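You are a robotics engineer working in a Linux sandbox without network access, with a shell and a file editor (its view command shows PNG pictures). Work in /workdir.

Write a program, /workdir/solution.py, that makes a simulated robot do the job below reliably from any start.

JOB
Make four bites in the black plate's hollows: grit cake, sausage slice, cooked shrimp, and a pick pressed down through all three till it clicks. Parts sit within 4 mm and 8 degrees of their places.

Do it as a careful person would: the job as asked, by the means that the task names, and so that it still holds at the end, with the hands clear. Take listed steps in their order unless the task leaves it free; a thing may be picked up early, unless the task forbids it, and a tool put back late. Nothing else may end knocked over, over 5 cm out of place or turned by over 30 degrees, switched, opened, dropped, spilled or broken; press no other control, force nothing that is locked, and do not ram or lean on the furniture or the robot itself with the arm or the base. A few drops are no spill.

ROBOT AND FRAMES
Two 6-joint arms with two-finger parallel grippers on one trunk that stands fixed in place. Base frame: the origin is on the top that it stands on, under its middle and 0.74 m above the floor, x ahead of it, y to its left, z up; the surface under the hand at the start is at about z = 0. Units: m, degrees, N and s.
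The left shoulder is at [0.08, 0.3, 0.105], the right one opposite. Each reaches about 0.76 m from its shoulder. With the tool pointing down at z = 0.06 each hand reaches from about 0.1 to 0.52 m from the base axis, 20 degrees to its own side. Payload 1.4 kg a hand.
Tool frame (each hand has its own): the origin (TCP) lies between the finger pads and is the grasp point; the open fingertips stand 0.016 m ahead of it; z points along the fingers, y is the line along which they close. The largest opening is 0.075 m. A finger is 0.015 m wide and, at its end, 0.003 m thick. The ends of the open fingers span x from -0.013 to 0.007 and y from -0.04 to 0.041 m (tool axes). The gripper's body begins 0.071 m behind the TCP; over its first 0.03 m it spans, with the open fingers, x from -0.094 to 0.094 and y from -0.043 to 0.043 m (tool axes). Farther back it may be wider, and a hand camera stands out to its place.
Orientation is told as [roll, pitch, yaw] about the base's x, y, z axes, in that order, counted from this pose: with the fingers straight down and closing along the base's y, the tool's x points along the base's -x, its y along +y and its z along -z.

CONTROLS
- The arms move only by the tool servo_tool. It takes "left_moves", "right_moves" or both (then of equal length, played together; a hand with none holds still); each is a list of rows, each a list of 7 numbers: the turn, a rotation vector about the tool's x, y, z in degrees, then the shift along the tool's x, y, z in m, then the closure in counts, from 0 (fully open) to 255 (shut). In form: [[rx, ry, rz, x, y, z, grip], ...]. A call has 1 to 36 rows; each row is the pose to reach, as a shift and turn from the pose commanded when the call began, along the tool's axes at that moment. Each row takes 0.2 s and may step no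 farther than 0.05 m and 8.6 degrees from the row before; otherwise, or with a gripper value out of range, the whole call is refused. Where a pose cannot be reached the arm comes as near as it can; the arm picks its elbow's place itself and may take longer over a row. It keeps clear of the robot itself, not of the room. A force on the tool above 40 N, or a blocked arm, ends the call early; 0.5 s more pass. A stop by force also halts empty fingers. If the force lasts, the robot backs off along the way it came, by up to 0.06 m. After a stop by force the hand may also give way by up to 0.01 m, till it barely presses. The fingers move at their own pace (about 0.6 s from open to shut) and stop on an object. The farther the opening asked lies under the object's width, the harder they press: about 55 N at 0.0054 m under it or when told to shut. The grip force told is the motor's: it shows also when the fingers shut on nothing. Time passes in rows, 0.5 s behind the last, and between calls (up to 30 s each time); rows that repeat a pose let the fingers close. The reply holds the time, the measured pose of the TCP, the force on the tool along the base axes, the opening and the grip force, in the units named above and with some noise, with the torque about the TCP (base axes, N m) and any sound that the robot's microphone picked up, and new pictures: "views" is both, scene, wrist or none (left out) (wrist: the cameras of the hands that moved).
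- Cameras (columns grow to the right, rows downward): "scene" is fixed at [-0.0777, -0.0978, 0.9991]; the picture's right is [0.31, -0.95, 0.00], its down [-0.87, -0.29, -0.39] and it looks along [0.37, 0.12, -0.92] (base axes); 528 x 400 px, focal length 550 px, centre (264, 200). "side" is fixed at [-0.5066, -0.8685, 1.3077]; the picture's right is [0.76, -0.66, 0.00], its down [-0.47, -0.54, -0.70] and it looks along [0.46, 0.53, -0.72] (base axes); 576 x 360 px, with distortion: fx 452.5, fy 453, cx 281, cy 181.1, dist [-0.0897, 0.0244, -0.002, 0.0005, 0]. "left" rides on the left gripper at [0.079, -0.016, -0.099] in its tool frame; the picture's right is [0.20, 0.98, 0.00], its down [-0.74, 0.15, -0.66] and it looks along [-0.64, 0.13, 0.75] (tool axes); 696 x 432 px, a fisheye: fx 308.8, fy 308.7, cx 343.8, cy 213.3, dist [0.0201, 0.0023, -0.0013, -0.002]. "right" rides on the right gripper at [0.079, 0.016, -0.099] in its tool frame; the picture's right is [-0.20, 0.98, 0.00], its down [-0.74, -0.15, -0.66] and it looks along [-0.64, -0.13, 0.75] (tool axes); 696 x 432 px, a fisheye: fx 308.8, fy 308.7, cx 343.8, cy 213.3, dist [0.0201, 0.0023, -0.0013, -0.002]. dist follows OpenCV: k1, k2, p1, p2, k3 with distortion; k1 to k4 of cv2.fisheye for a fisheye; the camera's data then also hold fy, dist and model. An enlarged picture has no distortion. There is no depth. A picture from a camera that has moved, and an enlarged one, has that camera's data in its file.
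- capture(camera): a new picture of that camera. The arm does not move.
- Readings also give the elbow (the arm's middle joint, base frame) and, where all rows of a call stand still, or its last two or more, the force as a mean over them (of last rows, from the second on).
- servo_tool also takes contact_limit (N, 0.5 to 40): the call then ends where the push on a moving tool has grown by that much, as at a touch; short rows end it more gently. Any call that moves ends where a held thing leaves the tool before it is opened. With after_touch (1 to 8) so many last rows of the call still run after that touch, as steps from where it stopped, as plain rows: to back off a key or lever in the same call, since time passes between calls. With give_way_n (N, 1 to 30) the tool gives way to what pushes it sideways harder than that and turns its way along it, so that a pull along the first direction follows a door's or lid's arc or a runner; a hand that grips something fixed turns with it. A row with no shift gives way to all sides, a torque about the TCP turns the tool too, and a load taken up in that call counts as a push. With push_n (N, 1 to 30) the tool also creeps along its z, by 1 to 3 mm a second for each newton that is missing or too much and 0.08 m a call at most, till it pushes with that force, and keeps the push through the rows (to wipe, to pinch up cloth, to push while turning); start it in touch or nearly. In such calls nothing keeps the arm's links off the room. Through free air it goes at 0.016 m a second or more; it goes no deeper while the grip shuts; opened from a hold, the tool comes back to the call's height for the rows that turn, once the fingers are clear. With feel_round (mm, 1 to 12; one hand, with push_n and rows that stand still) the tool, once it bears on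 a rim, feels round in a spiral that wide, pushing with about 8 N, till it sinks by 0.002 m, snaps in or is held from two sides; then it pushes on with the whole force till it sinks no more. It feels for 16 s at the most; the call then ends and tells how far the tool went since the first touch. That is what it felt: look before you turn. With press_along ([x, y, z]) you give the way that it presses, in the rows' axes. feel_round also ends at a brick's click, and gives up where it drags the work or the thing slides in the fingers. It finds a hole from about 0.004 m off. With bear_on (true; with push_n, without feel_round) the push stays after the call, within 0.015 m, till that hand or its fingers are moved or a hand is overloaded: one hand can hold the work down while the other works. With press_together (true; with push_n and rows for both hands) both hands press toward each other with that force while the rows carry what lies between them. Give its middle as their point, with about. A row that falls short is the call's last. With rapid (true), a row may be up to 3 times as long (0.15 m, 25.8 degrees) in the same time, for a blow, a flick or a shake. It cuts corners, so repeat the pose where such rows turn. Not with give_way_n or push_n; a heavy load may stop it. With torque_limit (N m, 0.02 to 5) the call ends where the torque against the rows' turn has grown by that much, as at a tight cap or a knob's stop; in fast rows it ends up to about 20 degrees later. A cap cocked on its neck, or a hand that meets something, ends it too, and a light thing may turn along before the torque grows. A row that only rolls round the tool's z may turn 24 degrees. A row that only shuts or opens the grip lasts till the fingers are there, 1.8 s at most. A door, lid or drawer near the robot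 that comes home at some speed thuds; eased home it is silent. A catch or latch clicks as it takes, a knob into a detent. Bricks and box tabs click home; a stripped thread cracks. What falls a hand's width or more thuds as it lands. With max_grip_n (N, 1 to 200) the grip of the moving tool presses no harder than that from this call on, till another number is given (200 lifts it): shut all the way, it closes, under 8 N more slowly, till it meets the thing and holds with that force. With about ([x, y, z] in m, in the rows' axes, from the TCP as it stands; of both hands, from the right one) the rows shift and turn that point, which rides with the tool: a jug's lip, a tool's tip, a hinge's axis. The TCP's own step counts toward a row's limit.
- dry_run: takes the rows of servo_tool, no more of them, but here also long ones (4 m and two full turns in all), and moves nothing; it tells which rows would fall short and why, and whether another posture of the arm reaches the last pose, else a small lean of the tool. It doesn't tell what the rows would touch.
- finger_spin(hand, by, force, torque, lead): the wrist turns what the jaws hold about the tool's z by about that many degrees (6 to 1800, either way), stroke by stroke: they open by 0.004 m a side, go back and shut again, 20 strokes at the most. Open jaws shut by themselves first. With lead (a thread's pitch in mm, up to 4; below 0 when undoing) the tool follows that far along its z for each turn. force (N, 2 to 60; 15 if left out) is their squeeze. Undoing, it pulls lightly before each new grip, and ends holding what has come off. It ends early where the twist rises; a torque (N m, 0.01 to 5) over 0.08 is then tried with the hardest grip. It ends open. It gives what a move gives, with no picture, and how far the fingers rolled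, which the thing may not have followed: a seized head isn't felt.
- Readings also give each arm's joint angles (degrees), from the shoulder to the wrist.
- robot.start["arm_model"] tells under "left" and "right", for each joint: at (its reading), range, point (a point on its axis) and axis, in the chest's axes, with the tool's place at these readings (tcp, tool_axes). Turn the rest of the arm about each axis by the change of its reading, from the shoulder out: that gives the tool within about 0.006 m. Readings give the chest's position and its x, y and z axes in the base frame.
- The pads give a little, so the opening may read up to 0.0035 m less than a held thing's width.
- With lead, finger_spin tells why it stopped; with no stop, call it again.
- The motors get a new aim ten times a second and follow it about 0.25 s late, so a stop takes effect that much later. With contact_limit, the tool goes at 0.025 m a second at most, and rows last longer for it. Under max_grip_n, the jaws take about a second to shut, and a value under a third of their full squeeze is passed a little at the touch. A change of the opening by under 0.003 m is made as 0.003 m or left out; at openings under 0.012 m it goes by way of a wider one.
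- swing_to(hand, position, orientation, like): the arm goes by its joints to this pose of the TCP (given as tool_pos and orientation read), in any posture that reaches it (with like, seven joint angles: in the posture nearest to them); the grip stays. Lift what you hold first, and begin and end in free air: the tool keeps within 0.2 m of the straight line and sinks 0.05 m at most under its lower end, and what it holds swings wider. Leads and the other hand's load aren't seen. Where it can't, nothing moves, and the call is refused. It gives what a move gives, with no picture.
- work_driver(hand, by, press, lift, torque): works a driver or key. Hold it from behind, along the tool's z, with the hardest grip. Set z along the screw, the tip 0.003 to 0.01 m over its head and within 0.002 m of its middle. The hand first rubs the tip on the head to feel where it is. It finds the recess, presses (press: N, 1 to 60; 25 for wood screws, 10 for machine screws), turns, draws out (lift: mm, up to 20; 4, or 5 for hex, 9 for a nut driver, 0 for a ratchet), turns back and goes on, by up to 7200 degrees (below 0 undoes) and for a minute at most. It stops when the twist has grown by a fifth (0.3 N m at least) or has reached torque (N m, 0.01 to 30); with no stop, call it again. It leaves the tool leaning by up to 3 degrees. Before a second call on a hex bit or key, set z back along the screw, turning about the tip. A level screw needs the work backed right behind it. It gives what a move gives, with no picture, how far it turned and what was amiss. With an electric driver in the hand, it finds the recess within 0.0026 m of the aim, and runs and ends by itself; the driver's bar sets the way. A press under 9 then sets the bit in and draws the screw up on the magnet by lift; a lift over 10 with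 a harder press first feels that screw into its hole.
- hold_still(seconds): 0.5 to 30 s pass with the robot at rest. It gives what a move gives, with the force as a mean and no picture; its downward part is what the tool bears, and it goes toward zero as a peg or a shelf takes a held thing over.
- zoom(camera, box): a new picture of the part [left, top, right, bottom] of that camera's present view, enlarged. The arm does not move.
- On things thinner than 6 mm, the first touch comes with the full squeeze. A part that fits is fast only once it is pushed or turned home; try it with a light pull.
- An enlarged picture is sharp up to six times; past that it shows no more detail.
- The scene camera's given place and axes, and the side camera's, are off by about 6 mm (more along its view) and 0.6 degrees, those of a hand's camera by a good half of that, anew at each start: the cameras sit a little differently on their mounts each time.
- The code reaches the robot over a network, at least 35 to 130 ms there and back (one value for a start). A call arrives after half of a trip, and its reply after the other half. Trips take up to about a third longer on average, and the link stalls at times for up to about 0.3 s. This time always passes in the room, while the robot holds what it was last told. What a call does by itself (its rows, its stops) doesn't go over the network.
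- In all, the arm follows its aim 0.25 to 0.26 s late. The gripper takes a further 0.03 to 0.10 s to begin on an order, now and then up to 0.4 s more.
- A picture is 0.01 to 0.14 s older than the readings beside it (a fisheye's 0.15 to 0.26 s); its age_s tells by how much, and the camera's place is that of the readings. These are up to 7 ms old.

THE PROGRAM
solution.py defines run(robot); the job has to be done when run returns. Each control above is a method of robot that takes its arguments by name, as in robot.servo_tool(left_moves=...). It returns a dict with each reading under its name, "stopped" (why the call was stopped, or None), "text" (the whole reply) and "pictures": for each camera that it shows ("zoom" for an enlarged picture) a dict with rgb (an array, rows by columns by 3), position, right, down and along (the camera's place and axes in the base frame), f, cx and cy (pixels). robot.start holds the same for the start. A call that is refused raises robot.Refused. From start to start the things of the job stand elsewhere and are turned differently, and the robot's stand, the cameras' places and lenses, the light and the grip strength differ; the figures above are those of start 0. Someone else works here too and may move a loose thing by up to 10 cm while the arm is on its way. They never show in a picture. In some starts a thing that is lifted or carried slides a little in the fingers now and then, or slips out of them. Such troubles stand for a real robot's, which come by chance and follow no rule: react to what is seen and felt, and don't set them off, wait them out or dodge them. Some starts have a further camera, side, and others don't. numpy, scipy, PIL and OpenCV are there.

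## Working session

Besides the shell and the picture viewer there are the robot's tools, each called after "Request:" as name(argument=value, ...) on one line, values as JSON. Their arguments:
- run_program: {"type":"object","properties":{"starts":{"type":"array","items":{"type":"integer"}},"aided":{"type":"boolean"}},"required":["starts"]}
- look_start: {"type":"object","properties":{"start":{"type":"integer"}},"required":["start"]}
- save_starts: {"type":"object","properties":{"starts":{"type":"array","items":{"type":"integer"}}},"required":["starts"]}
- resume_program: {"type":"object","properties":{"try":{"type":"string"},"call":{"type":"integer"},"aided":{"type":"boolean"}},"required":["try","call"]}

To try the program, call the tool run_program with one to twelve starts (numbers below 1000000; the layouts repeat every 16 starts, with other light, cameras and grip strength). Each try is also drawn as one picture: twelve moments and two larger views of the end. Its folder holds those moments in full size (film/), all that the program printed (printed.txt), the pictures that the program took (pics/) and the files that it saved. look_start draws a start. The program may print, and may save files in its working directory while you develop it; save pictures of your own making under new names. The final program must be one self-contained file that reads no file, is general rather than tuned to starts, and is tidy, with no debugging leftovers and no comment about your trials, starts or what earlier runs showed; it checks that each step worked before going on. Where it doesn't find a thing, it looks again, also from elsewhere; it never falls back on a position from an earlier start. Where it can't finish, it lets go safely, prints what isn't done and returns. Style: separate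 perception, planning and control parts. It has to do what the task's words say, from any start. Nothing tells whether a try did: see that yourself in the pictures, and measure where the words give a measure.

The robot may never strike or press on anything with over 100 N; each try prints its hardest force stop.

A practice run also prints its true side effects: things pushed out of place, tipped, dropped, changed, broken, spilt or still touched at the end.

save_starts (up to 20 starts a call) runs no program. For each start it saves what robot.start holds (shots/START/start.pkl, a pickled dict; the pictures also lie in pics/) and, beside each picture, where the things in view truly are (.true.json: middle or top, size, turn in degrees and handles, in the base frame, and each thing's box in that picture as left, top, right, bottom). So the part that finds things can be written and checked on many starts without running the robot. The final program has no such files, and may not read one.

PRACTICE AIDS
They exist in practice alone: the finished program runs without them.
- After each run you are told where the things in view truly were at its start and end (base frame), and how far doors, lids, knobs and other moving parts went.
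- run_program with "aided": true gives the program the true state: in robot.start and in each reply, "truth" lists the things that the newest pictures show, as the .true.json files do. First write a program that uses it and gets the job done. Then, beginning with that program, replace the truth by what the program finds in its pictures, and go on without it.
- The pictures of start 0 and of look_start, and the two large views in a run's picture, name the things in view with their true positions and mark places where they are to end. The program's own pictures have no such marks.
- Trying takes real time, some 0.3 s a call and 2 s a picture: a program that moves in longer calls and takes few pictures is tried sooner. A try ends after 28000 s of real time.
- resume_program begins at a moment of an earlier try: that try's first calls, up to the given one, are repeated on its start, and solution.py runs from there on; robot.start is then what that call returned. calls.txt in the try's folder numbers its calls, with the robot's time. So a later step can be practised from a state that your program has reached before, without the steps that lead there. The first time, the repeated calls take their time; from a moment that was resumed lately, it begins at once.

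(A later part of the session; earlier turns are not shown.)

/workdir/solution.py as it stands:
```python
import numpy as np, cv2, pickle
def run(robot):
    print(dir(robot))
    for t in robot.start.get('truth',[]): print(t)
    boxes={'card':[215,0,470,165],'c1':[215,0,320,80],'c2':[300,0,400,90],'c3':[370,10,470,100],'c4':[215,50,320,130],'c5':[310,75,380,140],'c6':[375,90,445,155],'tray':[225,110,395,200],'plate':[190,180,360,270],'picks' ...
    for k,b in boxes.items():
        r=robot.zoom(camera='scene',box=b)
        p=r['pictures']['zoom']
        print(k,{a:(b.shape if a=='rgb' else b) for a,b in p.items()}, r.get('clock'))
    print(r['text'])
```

View /workdir/tmp/a.png

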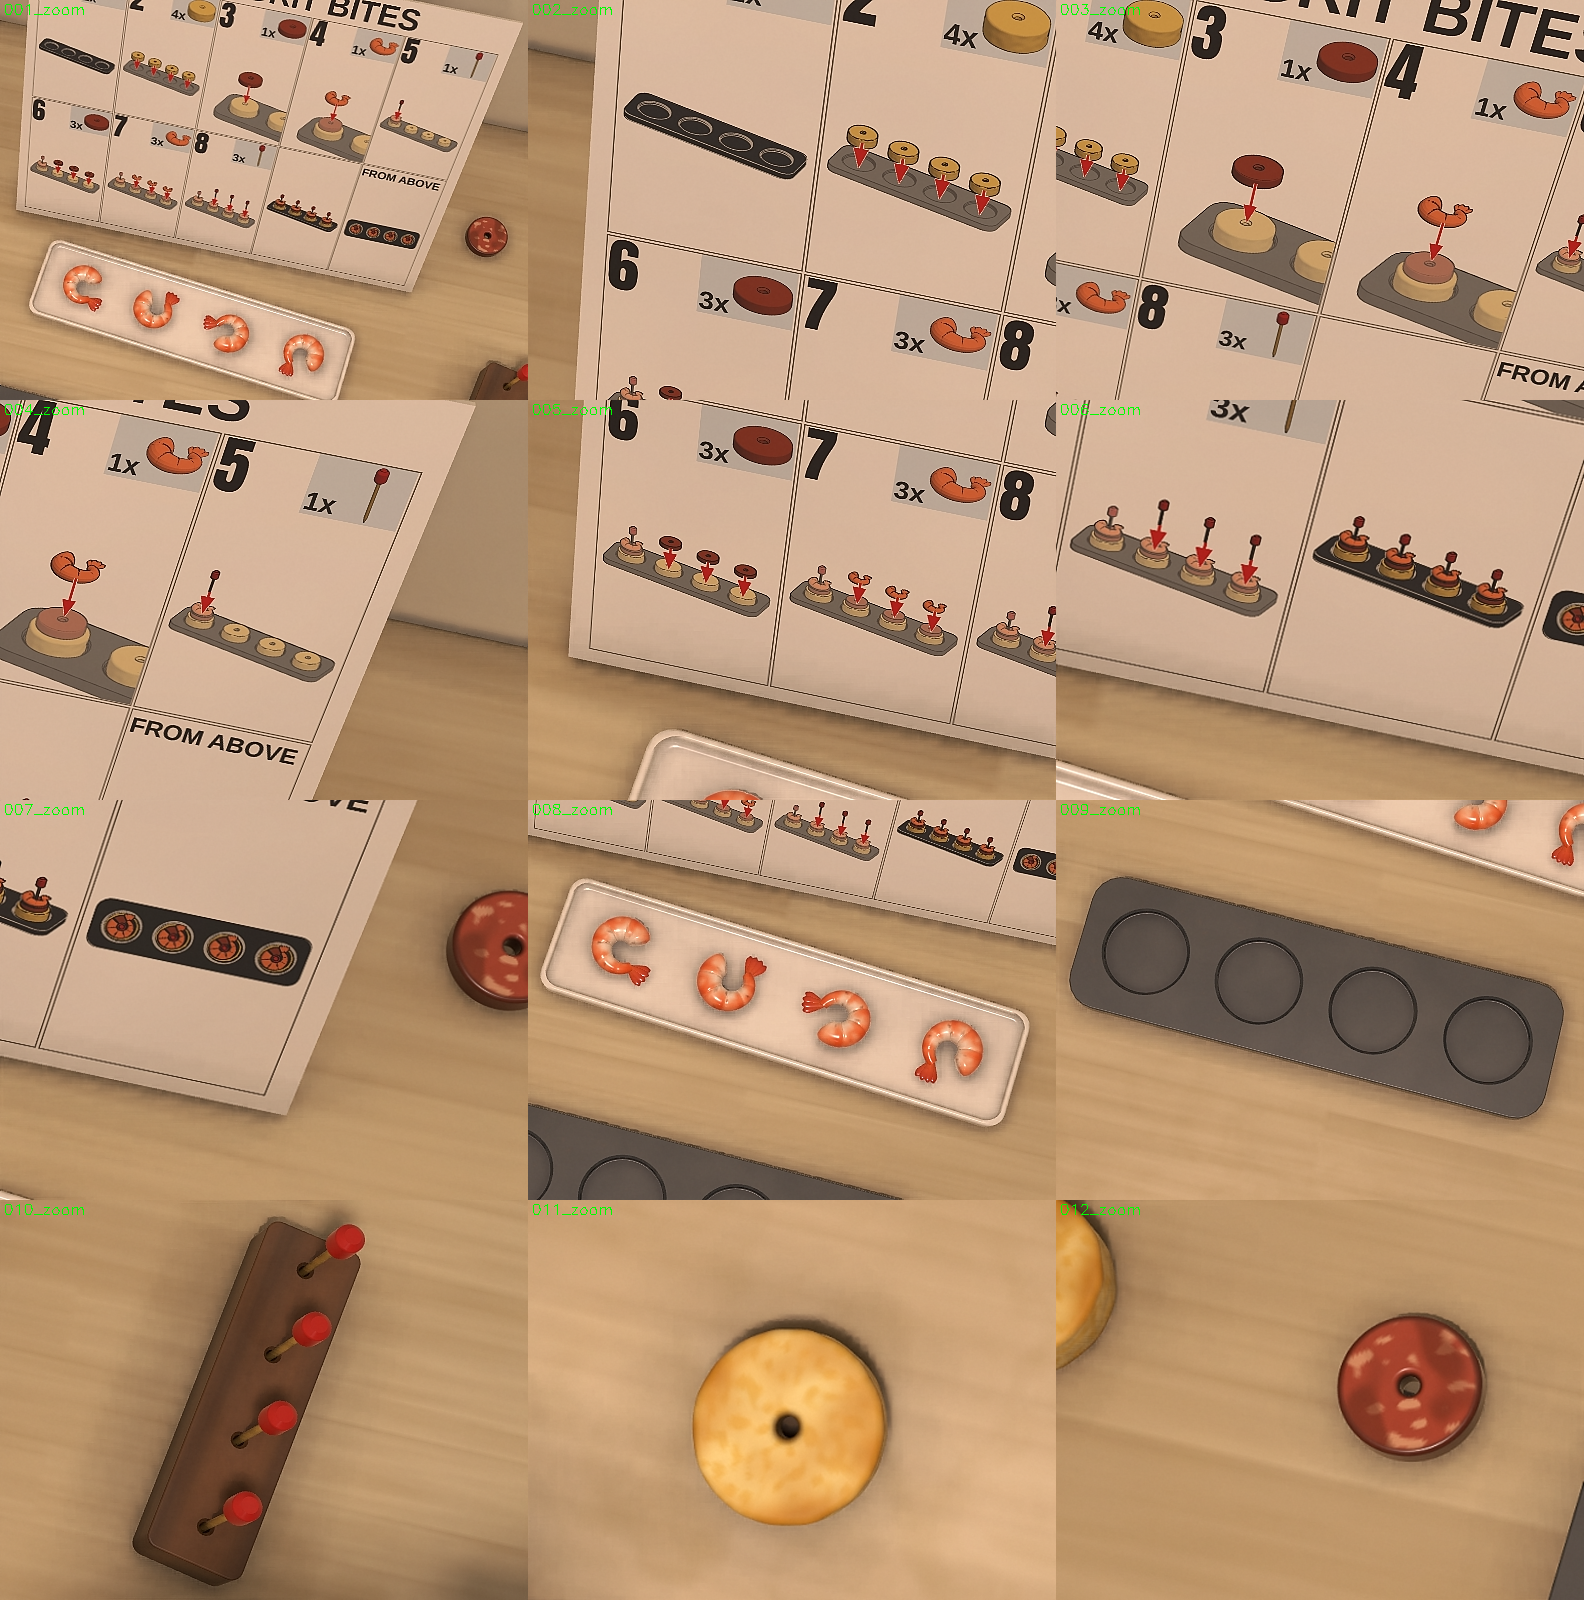

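View /workdir/runs/003_start4/film.png

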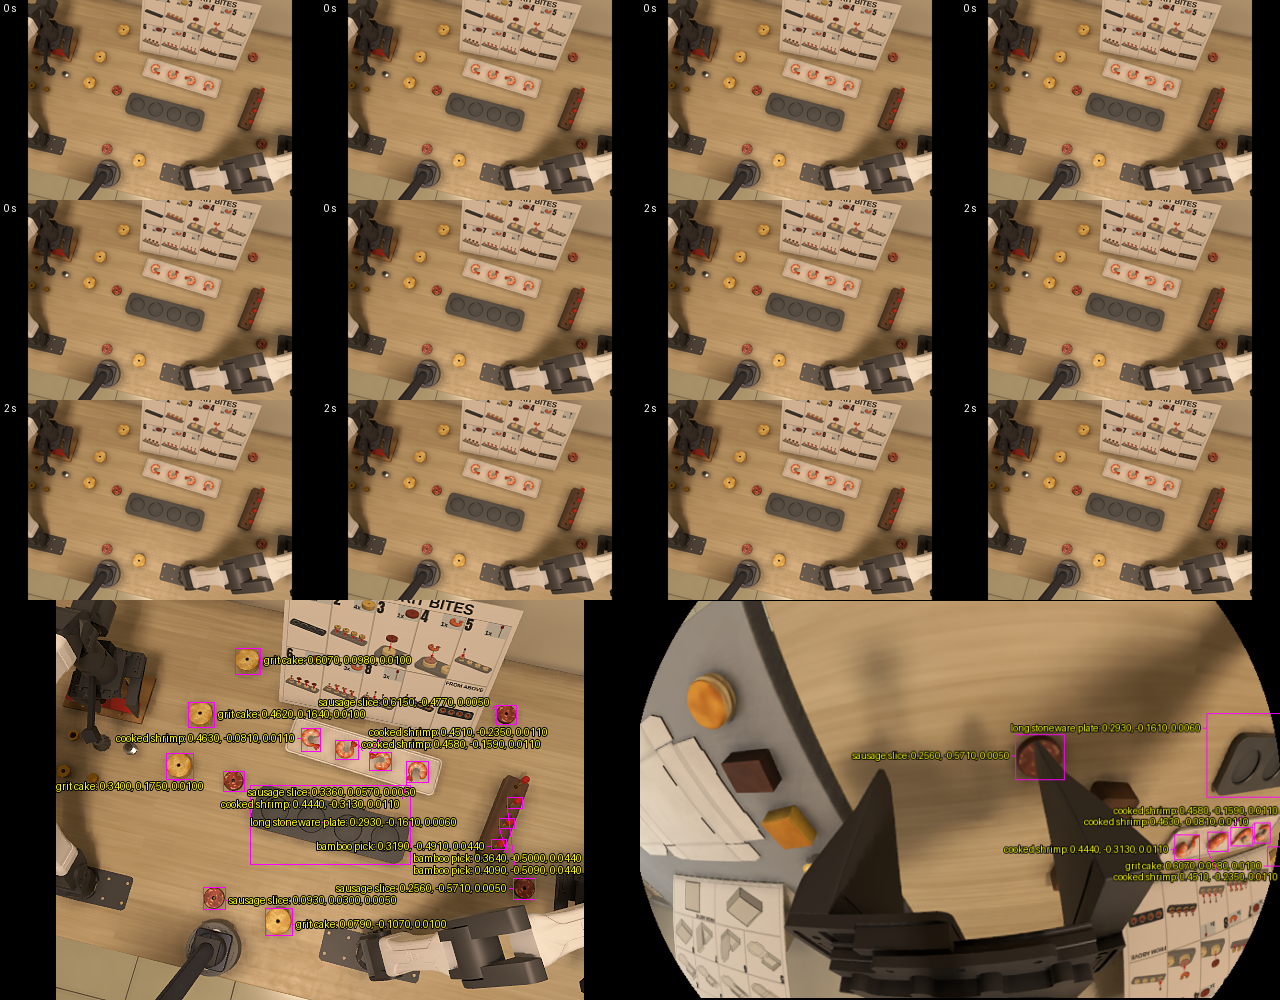

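```bash
cd /workdir; ls runs/003_start4/film; cat runs/003_start4/calls.txt | head -5; tail -c 900 runs/003_start4/printed.txt; python3 - <<'E'
import pickle
for s in range(16):
    d=pickle.load(open(f'shots/{s}/start.pkl','rb'))
    print(s,[d[h+k] for h in('left','right') for k in ('_tool_pos','_orientation')], d['pictures']['left']['f'],d['pictures']['left']['cx'],d['pictures']['left']['dist'],d['pictures']['left']['rgb'].shape, d['arm_model']['left']['point'][0], d['chest position'])
E
```

```text
00_0s.png
01_0s.png
02_0s.png
03_0s.png
04_0s.png
05_0s.png
06_2s.png
07_2s.png
08_2s.png
09_2s.png
10_2s.png
11_2s.png
1 0.1 s zoom
2 0.2 s zoom
3 0.4 s zoom
4 0.5 s zoom
5 0.7 s zoom
age_s': 0.09, 'rgb': (400, 528, 3)} None
picks {'position': array([ 0.1038, -0.1991,  1.0861]), 'right': array([ 0.2365, -0.9716,  0.    ]), 'down': array([-0.9486, -0.2309, -0.2165]), 'along': array([ 0.2104,  0.0512, -0.9763]), 'f': 2261.9, 'cx': -519.2, 'cy': 126.3, 'age_s': 0.073, 'rgb': (400, 528, 3)} None
cake {'position': array([ 0.1038, -0.1991,  1.0861]), 'right': array([ 0.2365, -0.9716,  0.    ]), 'down': array([-0.9486, -0.2309, -0.2165]), 'along': array([ 0.2104,  0.0512, -0.9763]), 'f': 3906.8, 'cx': 565.8, 'cy': -654.5, 'age_s': 0.093, 'rgb': (400, 528, 3)} None
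saus {'position': array([ 0.1038, -0.1991,  1.0861]), 'right': array([ 0.2365, -0.9716,  0.    ]), 'down': array([-0.9486, -0.2309, -0.2165]), 'along': array([ 0.2104,  0.0512, -0.9763]), 'f': 3906.8, 'cx': 984.0, 'cy': 327.3, 'age_s': 0.079, 'rgb': (400, 528, 3)} None
7.27 times; it has an f, cx and cy of its own
0 [[0.3924, 0.2953, 0.1161], [-0.5, 1.7, 0.2], [0.399, -0.2947, 0.1204], [0.7, 1.0, 0.0]] 308.8 343.8 [ 0.0201  0.0023 -0.0013 -0.002 ] (432, 696, 3) [0.06, 0.3, -0.0409] [0.0001, -0.0001, 0.1051]
1 [[0.3993, 0.2944, 0.1161], [-0.7, 0.1, 0.1], [0.3986, -0.2954, 0.1206], [0.5, 1.1, -0.2]] 308.8 343.8 [ 0.0201  0.0023 -0.0013 -0.002 ] (432, 696, 3) [0.06, 0.3, -0.0409] [-0.0001, 0.0001, 0.105]
2 [[0.3988, 0.2952, 0.1159], [-0.5, 0.2, 0.2], [0.3979, -0.2955, 0.1216], [0.5, 1.3, -0.3]] 308.8 343.8 [ 0.0201  0.0023 -0.0013 -0.002 ] (432, 696, 3) [0.06, 0.3, -0.0409] [-0.0, 0.0001, 0.1049]
3 [[0.3988, 0.295, 0.1158], [-0.6, 0.2, 0.3], [0.3991, -0.295, 0.1204], [0.6, 0.8, -0.1]] 308.8 343.8 [ 0.0201  0.0023 -0.0013 -0.002 ] (432, 696, 3) [0.06, 0.3, -0.0409] [0.0001, -0.0001, 0.1048]
4 [[0.3974, 0.2946, 0.1154], [-0.7, 0.7, 0.2], [0.1893, -0.6303, 0.1171], [-0.8, 0.1, -0.4]] 308.8 343.8 [ 0.0201  0.0023 -0.0013 -0.002 ] (432, 696, 3) [0.06, 0.3, -0.0409] [-0.0001, 0.0002, 0.105]
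5 [[0.3981, 0.2953, 0.1147], [-0.4, 0.4, 0.2], [0.3981, -0.2947, 0.1203], [0.6, 1.3, -0.4]] 308.8 343.8 [ 0.0201  0.0023 -0.0013 -0.002 ] (432, 696, 3) [0.06, 0.3, -0.0409] [-0.0, 0.0, 0.1051]
6 [[0.398, 0.2949, 0.1166], [-0.6, 0.5, 0.3], [0.3967, -0.2946, 0.1223], [0.6, 1.5, 0.0]] 308.8 343.8 [ 0.0201  0.0023 -0.0013 -0.002 ] (432, 696, 3) [0.06, 0.3, -0.0409] [0.0001, -0.0, 0.1048]
7 [[0.3981, 0.2948, 0.1153], [-0.8, 0.4, 0.1], [0.3982, -0.2948, 0.1204], [0.6, 1.3, 0.2]] 308.8 343.8 [ 0.0201  0.0023 -0.0013 -0.002 ] (432, 696, 3) [0.06, 0.3, -0.0409] [-0.0002, -0.0001, 0.1051]
8 [[0.3989, 0.2947, 0.1147], [-0.7, 0.2, 0.0], [0.3987, -0.295, 0.1213], [0.5, 1.2, -0.1]] 308.8 343.8 [ 0.0201  0.0023 -0.0013 -0.002 ] (432, 696, 3) [0.06, 0.3, -0.0409] [0.0, -0.0001, 0.105]
9 [[0.3969, 0.2948, 0.1237], [-0.7, 0.7, 0.2], [0.3961, -0.295, 0.1283], [0.5, 1.5, -0.3]] 308.8 343.8 [ 0.0201  0.0023 -0.0013 -0.002 ] (432, 696, 3) [0.06, 0.3, -0.0409] [-0.0002, 0.0002, 0.105]
10 [[0.3971, 0.2943, 0.1221], [-0.7, 0.7, 0.2], [0.3989, -0.2954, 0.1203], [0.7, 1.0, 1.1]] 308.8 343.8 [ 0.0201  0.0023 -0.0013 -0.002 ] (432, 696, 3) [0.06, 0.3, -0.0409] [0.0001, -0.0001, 0.105]
11 [[0.3958, 0.2952, 0.1221], [-0.6, 1.0, 0.2], [0.2029, -0.5202, 0.1197], [0.0, 0.4, -0.3]] 308.8 343.8 [ 0.0201  0.0023 -0.0013 -0.002 ] (432, 696, 3) [0.06, 0.3, -0.0409] [0.0001, -0.0, 0.105]
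12 [[0.3978, 0.2948, 0.1138], [-0.6, 0.4, 0.2], [0.3985, -0.2947, 0.1208], [0.7, 1.2, -0.1]] 308.8 343.8 [ 0.0201  0.0023 -0.0013 -0.002 ] (432, 696, 3) [0.06, 0.3, -0.0409] [-0.0001, -0.0002, 0.105]
13 [[0.3966, 0.2948, 0.1163], [-0.5, 0.8, 0.2], [0.3973, -0.2943, 0.1216], [0.8, 1.5, -0.2]] 308.8 343.8 [ 0.0201  0.0023 -0.0013 -0.002 ] (432, 696, 3) [0.06, 0.3, -0.0409] [-0.0001, 0.0, 0.1051]
14 [[0.3985, 0.2946, 0.1158], [-0.6, 0.2, 0.0], [0.3991, -0.2945, 0.1208], [0.5, 0.9, -0.1]] 308.8 343.8 [ 0.0201  0.0023 -0.0013 -0.002 ] (432, 696, 3) [0.06, 0.3, -0.0409] [-0.0001, -0.0002, 0.1051]
15 [[0.396, 0.2949, 0.1157], [-0.6, 1.0, 0.2], [0.3989, -0.2951, 0.1212], [0.5, 1.0, -0.5]] 308.8 343.8 [ 0.0201  0.0023 -0.0013 -0.002 ] (432, 696, 3) [0.06, 0.3, -0.0409] [0.0, -0.0, 0.1052]
```

```bash
cd /workdir; mkdir -p dev; cat > dev/exp_head.py <<'E'
import numpy as np, cv2, pickle, time, os
from scipy.spatial.transform import Rotation as Rot
R0=np.diag([-1.,1,-1])
def rpy2R(o): return Rot.from_euler('xyz',o,degrees=True).as_matrix()@R0
def R2rpy(R): return Rot.from_matrix(R@R0.T).as_euler('xyz',degrees=True)
LOG=[]
class Arm:
    def __init__(s,robot,h):
        s.robot=robot;s.h=h;s.r=robot.start
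        s.p=np.array(s.r[h+'_tool_pos']);s.R=rpy2R(s.r[h+'_orientation']);s.g=0
    def note(s,r,tag):
        if s.h+'_tool_pos' in r: s.r=r
        LOG.append(dict(tag=tag,h=s.h,p=s.p.copy(),R=s.R.copy(),g=s.g,r={k:v for k,v in r.items()}))
        if s.h+'_tool_pos' in r:
            h=s.h
            e=(np.array(r[h+'_tool_pos'])-s.p)*1000
            er=Rot.from_matrix(rpy2R(r[h+'_orientation'])@s.R.T).as_rotvec(degrees=True)
            print(tag,'t',r['clock'],'cmd',s.p.round(4),'err',e.round(1),er.round(1),'F',r[h+'_ft_force'],'op',r[h+'_opening'],r[h+'_grasp_force'],'q',r[h+'_joint angles'],r['stopped'])
        return r
    def swing(s,p,o):
        r=s.robot.swing_to(hand=s.h,position=list(map(float,p)),orientation=list(map(float,o)))
        s.p=np.array(p,float);s.R=rpy2R(o)
        return s.note(r,'swing')
    def rows(s,poses,g=None,tag='rows',**k):
        if g is not None: s.g=g
        rows=[[*Rot.from_matrix(s.R.T@R).as_rotvec(degrees=True),*(s.R.T@(p-s.p)),s.g] for p,R in poses]
        r=s.robot.servo_tool(**{s.h+'_moves':[[float(x) for x in w] for w in rows]},**k)
        s.p,s.R=np.array(poses[-1][0],float),poses[-1][1]
        return s.note(r,tag)
    def line(s,p,R,step=0.03,hold=1,n=1):
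        p=np.array(p,float)
        rv=Rot.from_matrix(s.R.T@R).as_rotvec()
        n=max(n,int(np.ceil(max(np.linalg.norm(p-s.p)/step,np.degrees(np.linalg.norm(rv))/8))))
        return [(s.p+(p-s.p)*t,s.R@Rot.from_rotvec(rv*t).as_matrix()) for t in np.arange(1,n+1)/n]+[(p,R)]*hold
    def go(s,p,o=None,g=None,step=0.03,hold=1,tag='go',**k):
        R=s.R if o is None else rpy2R(o)
        return s.rows(s.line(p,R,step,hold),g,tag,**k)
    def cap(s,c=None,tag='cap'):
        return s.note(s.robot.capture(camera=c or s.h),tag)
    def zoom(s,c,box,tag='zoom'):
        return s.note(s.robot.zoom(camera=c,box=[float(b) for b in box]),tag)
def save(): pickle.dump(LOG,open('log.pkl','wb'))
def project(pic,P):
    P=np.atleast_2d(P)-pic['position'];x=P@pic['right'];y=P@pic['down'];z=P@pic['along']
    if pic.get('model')=='fisheye':
        r=np.hypot(x,y);t=np.arctan2(r,z);k=pic['dist'];td=t*(1+k[0]*t**2+k[1]*t**4+k[2]*t**6+k[3]*t**8)
        a,b=x*td/r,y*td/r
    else: a,b=x/z,y/z
    return np.c_[pic['f']*a+pic['cx'],pic.get('fy',pic['f'])*b+pic['cy']]
E
cat dev/exp_head.py > solution.py; cat >> solution.py <<'E'
def run(robot):
    print(os.getcwd())
    L=Arm(robot,'left');Rt=Arm(robot,'right')
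    t0=time.time()
    r=L.swing([0.36,0.28,0.15],[0,0,0]);print(r['text'])
    r=robot.dry_run(left_moves=[[0,0,0,-0.4,0,0,0]]);print(r)
    r=robot.dry_run(left_moves=[[0,0,0,-0.04,0,0,0]]);print(r)
    r=L.go([0.36,0.28,0.15]);print(r['text'],r.keys())
    r=robot.hold_still(seconds=0.5);L.note(r,'hold');print(r['text'])
    r=L.cap();print(r['text'],r.keys())
    print('time',time.time()-t0)
    rng=np.random.default_rng(0)
    for A,sg in((L,1),(Rt,-1)):
        A.swing([0.33,0.25*sg,0.16],[0,0,0])
        for i in range(14):
            p=[0.30+rng.uniform(-.03,.04),0.02+sg*rng.uniform(-.1,.13),rng.uniform(0.07,0.15) if sg>0 else rng.uniform(0.11,0.16)]
            o=[rng.uniform(-8,8),rng.uniform(-10,10),-sg*rng.uniform(-20,70)]
            A.go(p,o,hold=2,views='wrist')
        print('time',time.time()-t0)
        if sg>0:
            A.go([0.33,0.05,0.10],[0,0,-20],views='wrist')
            for g in (60,128,200,255,0):
                A.go(A.p,g=g,hold=3,views='wrist')
            # small steps
            for ax in range(3):
                for d in [1,1,1,1,1,1,-1,-1,-1,-1,-1,-1,-1,-1,-1,-1,-1,-1]:
                    p=A.p.copy();p[ax]+=d*0.001
                    A.go(p,hold=0,tag='small')
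            print('time',time.time()-t0)
        A.go([0.3,0.35*sg,0.18],[0,0,0])
    A=Rt
    A.go([0.36,-0.12,0.18],[0,-45,20],views='wrist')
    A.go([0.38,-0.12,0.16],[0,-70,20],views='wrist')
    pic=A.cap()['pictures']['right']
    A.zoom('right',[200,100,500,400])
    save()
E
```

```text
(no output)
```

Request:
run_program(starts=[0], aided=true)

```text
start 0: the program ran to its end; ended at 121 s after 102 calls; force stops 0; side effects: none; picture: runs/004_start0/film.png
truly, at the start (base frame, m): long stoneware plate middle [0.274, 0.011, 0.006], turned -92.0 degrees; grit cake middle [0.212, 0.391, 0.01], turned 170.0 degrees; sausage slice middle [0.097, 0.176, 0.005], turned -150.0 degrees; cooked shrimp middle [0.407, 0.193, 0.011], turned -83.0 degrees; grit cake middle [0.114, 0.072, 0.01], turned 99.0 degrees; sausage slice middle [0.378, 0.432, 0.005], turned -38.0 degrees; cooked shrimp middle [0.404, 0.115, 0.011], turned 7.0 degrees; grit cake middle [0.249, 0.272, 0.01], turned -54.0 degrees; sausage slice middle [0.161, -0.103, 0.005], turned -109.0 degrees; cooked shrimp middle [0.399, 0.039, 0.011], turned 122.0 degrees; grit cake middle [-0.003, 0.154, 0.01], turned -169.0 degrees; sausage slice middle [0.157, -0.295, 0.005], turned -13.0 degrees; cooked shrimp middle [0.393, -0.04, 0.011], turned -163.0 degrees; bamboo pick middle [0.245, -0.213, 0.044], turned -123.0 degrees; bamboo pick middle [0.283, -0.238, 0.044], turned -123.0 degrees; bamboo pick middle [0.322, -0.263, 0.044], turned -123.0 degrees
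truly, at the end (base frame, m): long stoneware plate middle [0.274, 0.011, 0.006], turned -92.0 degrees; grit cake middle [0.212, 0.391, 0.01], turned 170.0 degrees; sausage slice middle [0.097, 0.176, 0.005], turned -150.0 degrees; cooked shrimp middle [0.407, 0.193, 0.011], turned -83.0 degrees; grit cake middle [0.114, 0.072, 0.01], turned 99.0 degrees; sausage slice middle [0.378, 0.432, 0.005], turned -38.0 degrees; cooked shrimp middle [0.404, 0.115, 0.011], turned 7.0 degrees; grit cake middle [0.249, 0.272, 0.01], turned -54.0 degrees; sausage slice middle [0.161, -0.103, 0.005], turned -109.0 degrees; cooked shrimp middle [0.399, 0.039, 0.011], turned 122.0 degrees; grit cake middle [-0.003, 0.154, 0.01], turned -169.0 degrees; sausage slice middle [0.157, -0.295, 0.005], turned -13.0 degrees; cooked shrimp middle [0.393, -0.04, 0.011], turned -163.0 degrees; bamboo pick middle [0.245, -0.213, 0.044], turned -123.0 degrees; bamboo pick middle [0.283, -0.238, 0.044], turned -123.0 degrees; bamboo pick middle [0.322, -0.263, 0.044], turned -123.0 degrees
39.6, 30.0, 0.0, 69.1, 86.8, 86.3, -21.4] None
go t 93.0 cmd [ 0.2804 -0.1037  0.1545] err [-11.   14.4   3.4] [ 3.3 -1.2 -4.3] F [3.6, 2.5, 2.3] op 0.0749 0.0 q [36.6, 6.4, 0.0, 90.6, 76.4, 84.5, 40.2] None
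go t 95.5 cmd [ 0.3261 -0.0924  0.1233] err [-10.9  10.3   8.7] [ 4.  -1.6 -5.5] F [-2.5, -2.5, -2.0] op 0.0749 0.1 q [41.3, 19.0, 0.0, 80.0, 76.1, 87.2, -16.9] None
go t 98.3 cmd [ 0.2728 -0.0484  0.1407] err [ 1.2 14.3  3. ] [ 4.3 -3.3 -1. ] F [8.3, 5.0, 2.4] op 0.0749 0.0 q [43.9, 22.8, 0.0, 73.4, 87.1, 88.7, 63.0] None
go t 99.1 cmd [0.3231 0.0021 0.1565] err [-49.6 -35.8 -12.9] [ 3.3 -5.1 -5.6] F [0.0, -0.4, -0.7] op 0.0749 0.1 q [43.9, 22.9, 0.0, 73.4, 87.2, 88.5, 63.0] None
go t 100.7 cmd [0.2941 0.021  0.1583] err [-51.1 -32.5 -13.6] [ 2.8 -3.7 -6.3] F [2.5, 3.0, 1.1] op 0.0749 0.0 q [53.9, 13.3, 0.0, 84.5, 74.6, 95.1, 58.1] None
go t 102.5 cmd [0.3322 0.0681 0.1162] err [-40.4 -35.5  -2. ] [ 4.  -5.7 -6. ] F [-4.9, -7.2, -3.6] op 0.0749 0.0 q [53.9, 37.6, 0.0, 56.4, 82.8, 94.7, 30.1] None
go t 104.1 cmd [ 0.3267 -0.0089  0.1244] err [-51.8 -35.2 -14.4] [ 2.3 -4.6 -5.6] F [2.8, 5.2, 2.2] op 0.0749 0.1 q [48.4, 24.9, 0.0, 77.8, 79.1, 91.5, 17.7] None
go t 106.3 cmd [0.3371 0.035  0.1376] err [-48.6 -37.6  -9.5] [ 2.5 -4.9 -5. ] F [-1.3, -0.2, -1.3] op 0.0749 0.0 q [44.7, 25.5, 0.0, 73.1, 78.7, 85.2, 56.5] None
go t 108.8 cmd [ 0.2985 -0.0893  0.1122] err [-59.4 -29.1 -19.5] [ 2.8 -3.7 -5.8] F [2.0, 3.9, 1.9] op 0.0749 0.1 q [43.3, 0.9, 0.0, 110.3, 62.9, 85.4, -5.7] None
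go t 110.8 cmd [0.2707 0.036  0.1139] err [-45.2 -30.3 -12.8] [ 4.2 -4.4 -5.4] F [-0.7, -4.0, -2.4] op 0.0749 0.1 q [59.5, 15.5, 0.0, 91.4, 62.2, 91.3, 21.4] None
go t 112.2 cmd [0.3361 0.0908 0.1532] err [-59.9 -46.2 -11.6] [ 6.2 -4.3  0.3] F [-4.6, -6.2, -4.3] op 0.0749 0.0 q [57.1, 36.5, 0.0, 51.5, 87.0, 97.3, 38.4] None
go t 114.6 cmd [ 0.3042 -0.1046  0.1488] err [-58.  -48.9 -35.9] [ 4.4 -4.4 -0.7] F [2.0, 3.2, 2.2] op 0.0749 0.0 q [42.0, -9.1, 0.0, 114.9, 62.7, 91.4, -15.0] None
time 75.85968351364136
go t 117.2 cmd [ 0.3  -0.35  0.18] err [-61.5 -48.9 -60.4] [ 4.6 -4.7 -0.2] F [-2.5, 2.1, -2.1] op 0.0749 0.0 q [-28.4, -8.2, 0.0, 112.9, 73.3, 83.7, -28.0] None
go t 119.6 cmd [ 0.36 -0.12  0.18] err [-61.9 -51.7 -30.4] [ 5.1 -4.  -0.2] F [0.2, 1.2, 0.0] op 0.0749 0.1 q [30.5, -36.9, 0.0, 136.2, 30.4, 96.0, 9.4] None
go t 121.1 cmd [ 0.38 -0.12  0.16] err [-60.1 -47.7 -32.2] [ 5.1 -3.6 -0. ] F [2.1, 1.3, 2.8] op 0.0749 0.0 q [32.0, -47.8, 0.0, 163.1, -10.2, 100.6, 6.6] None
```

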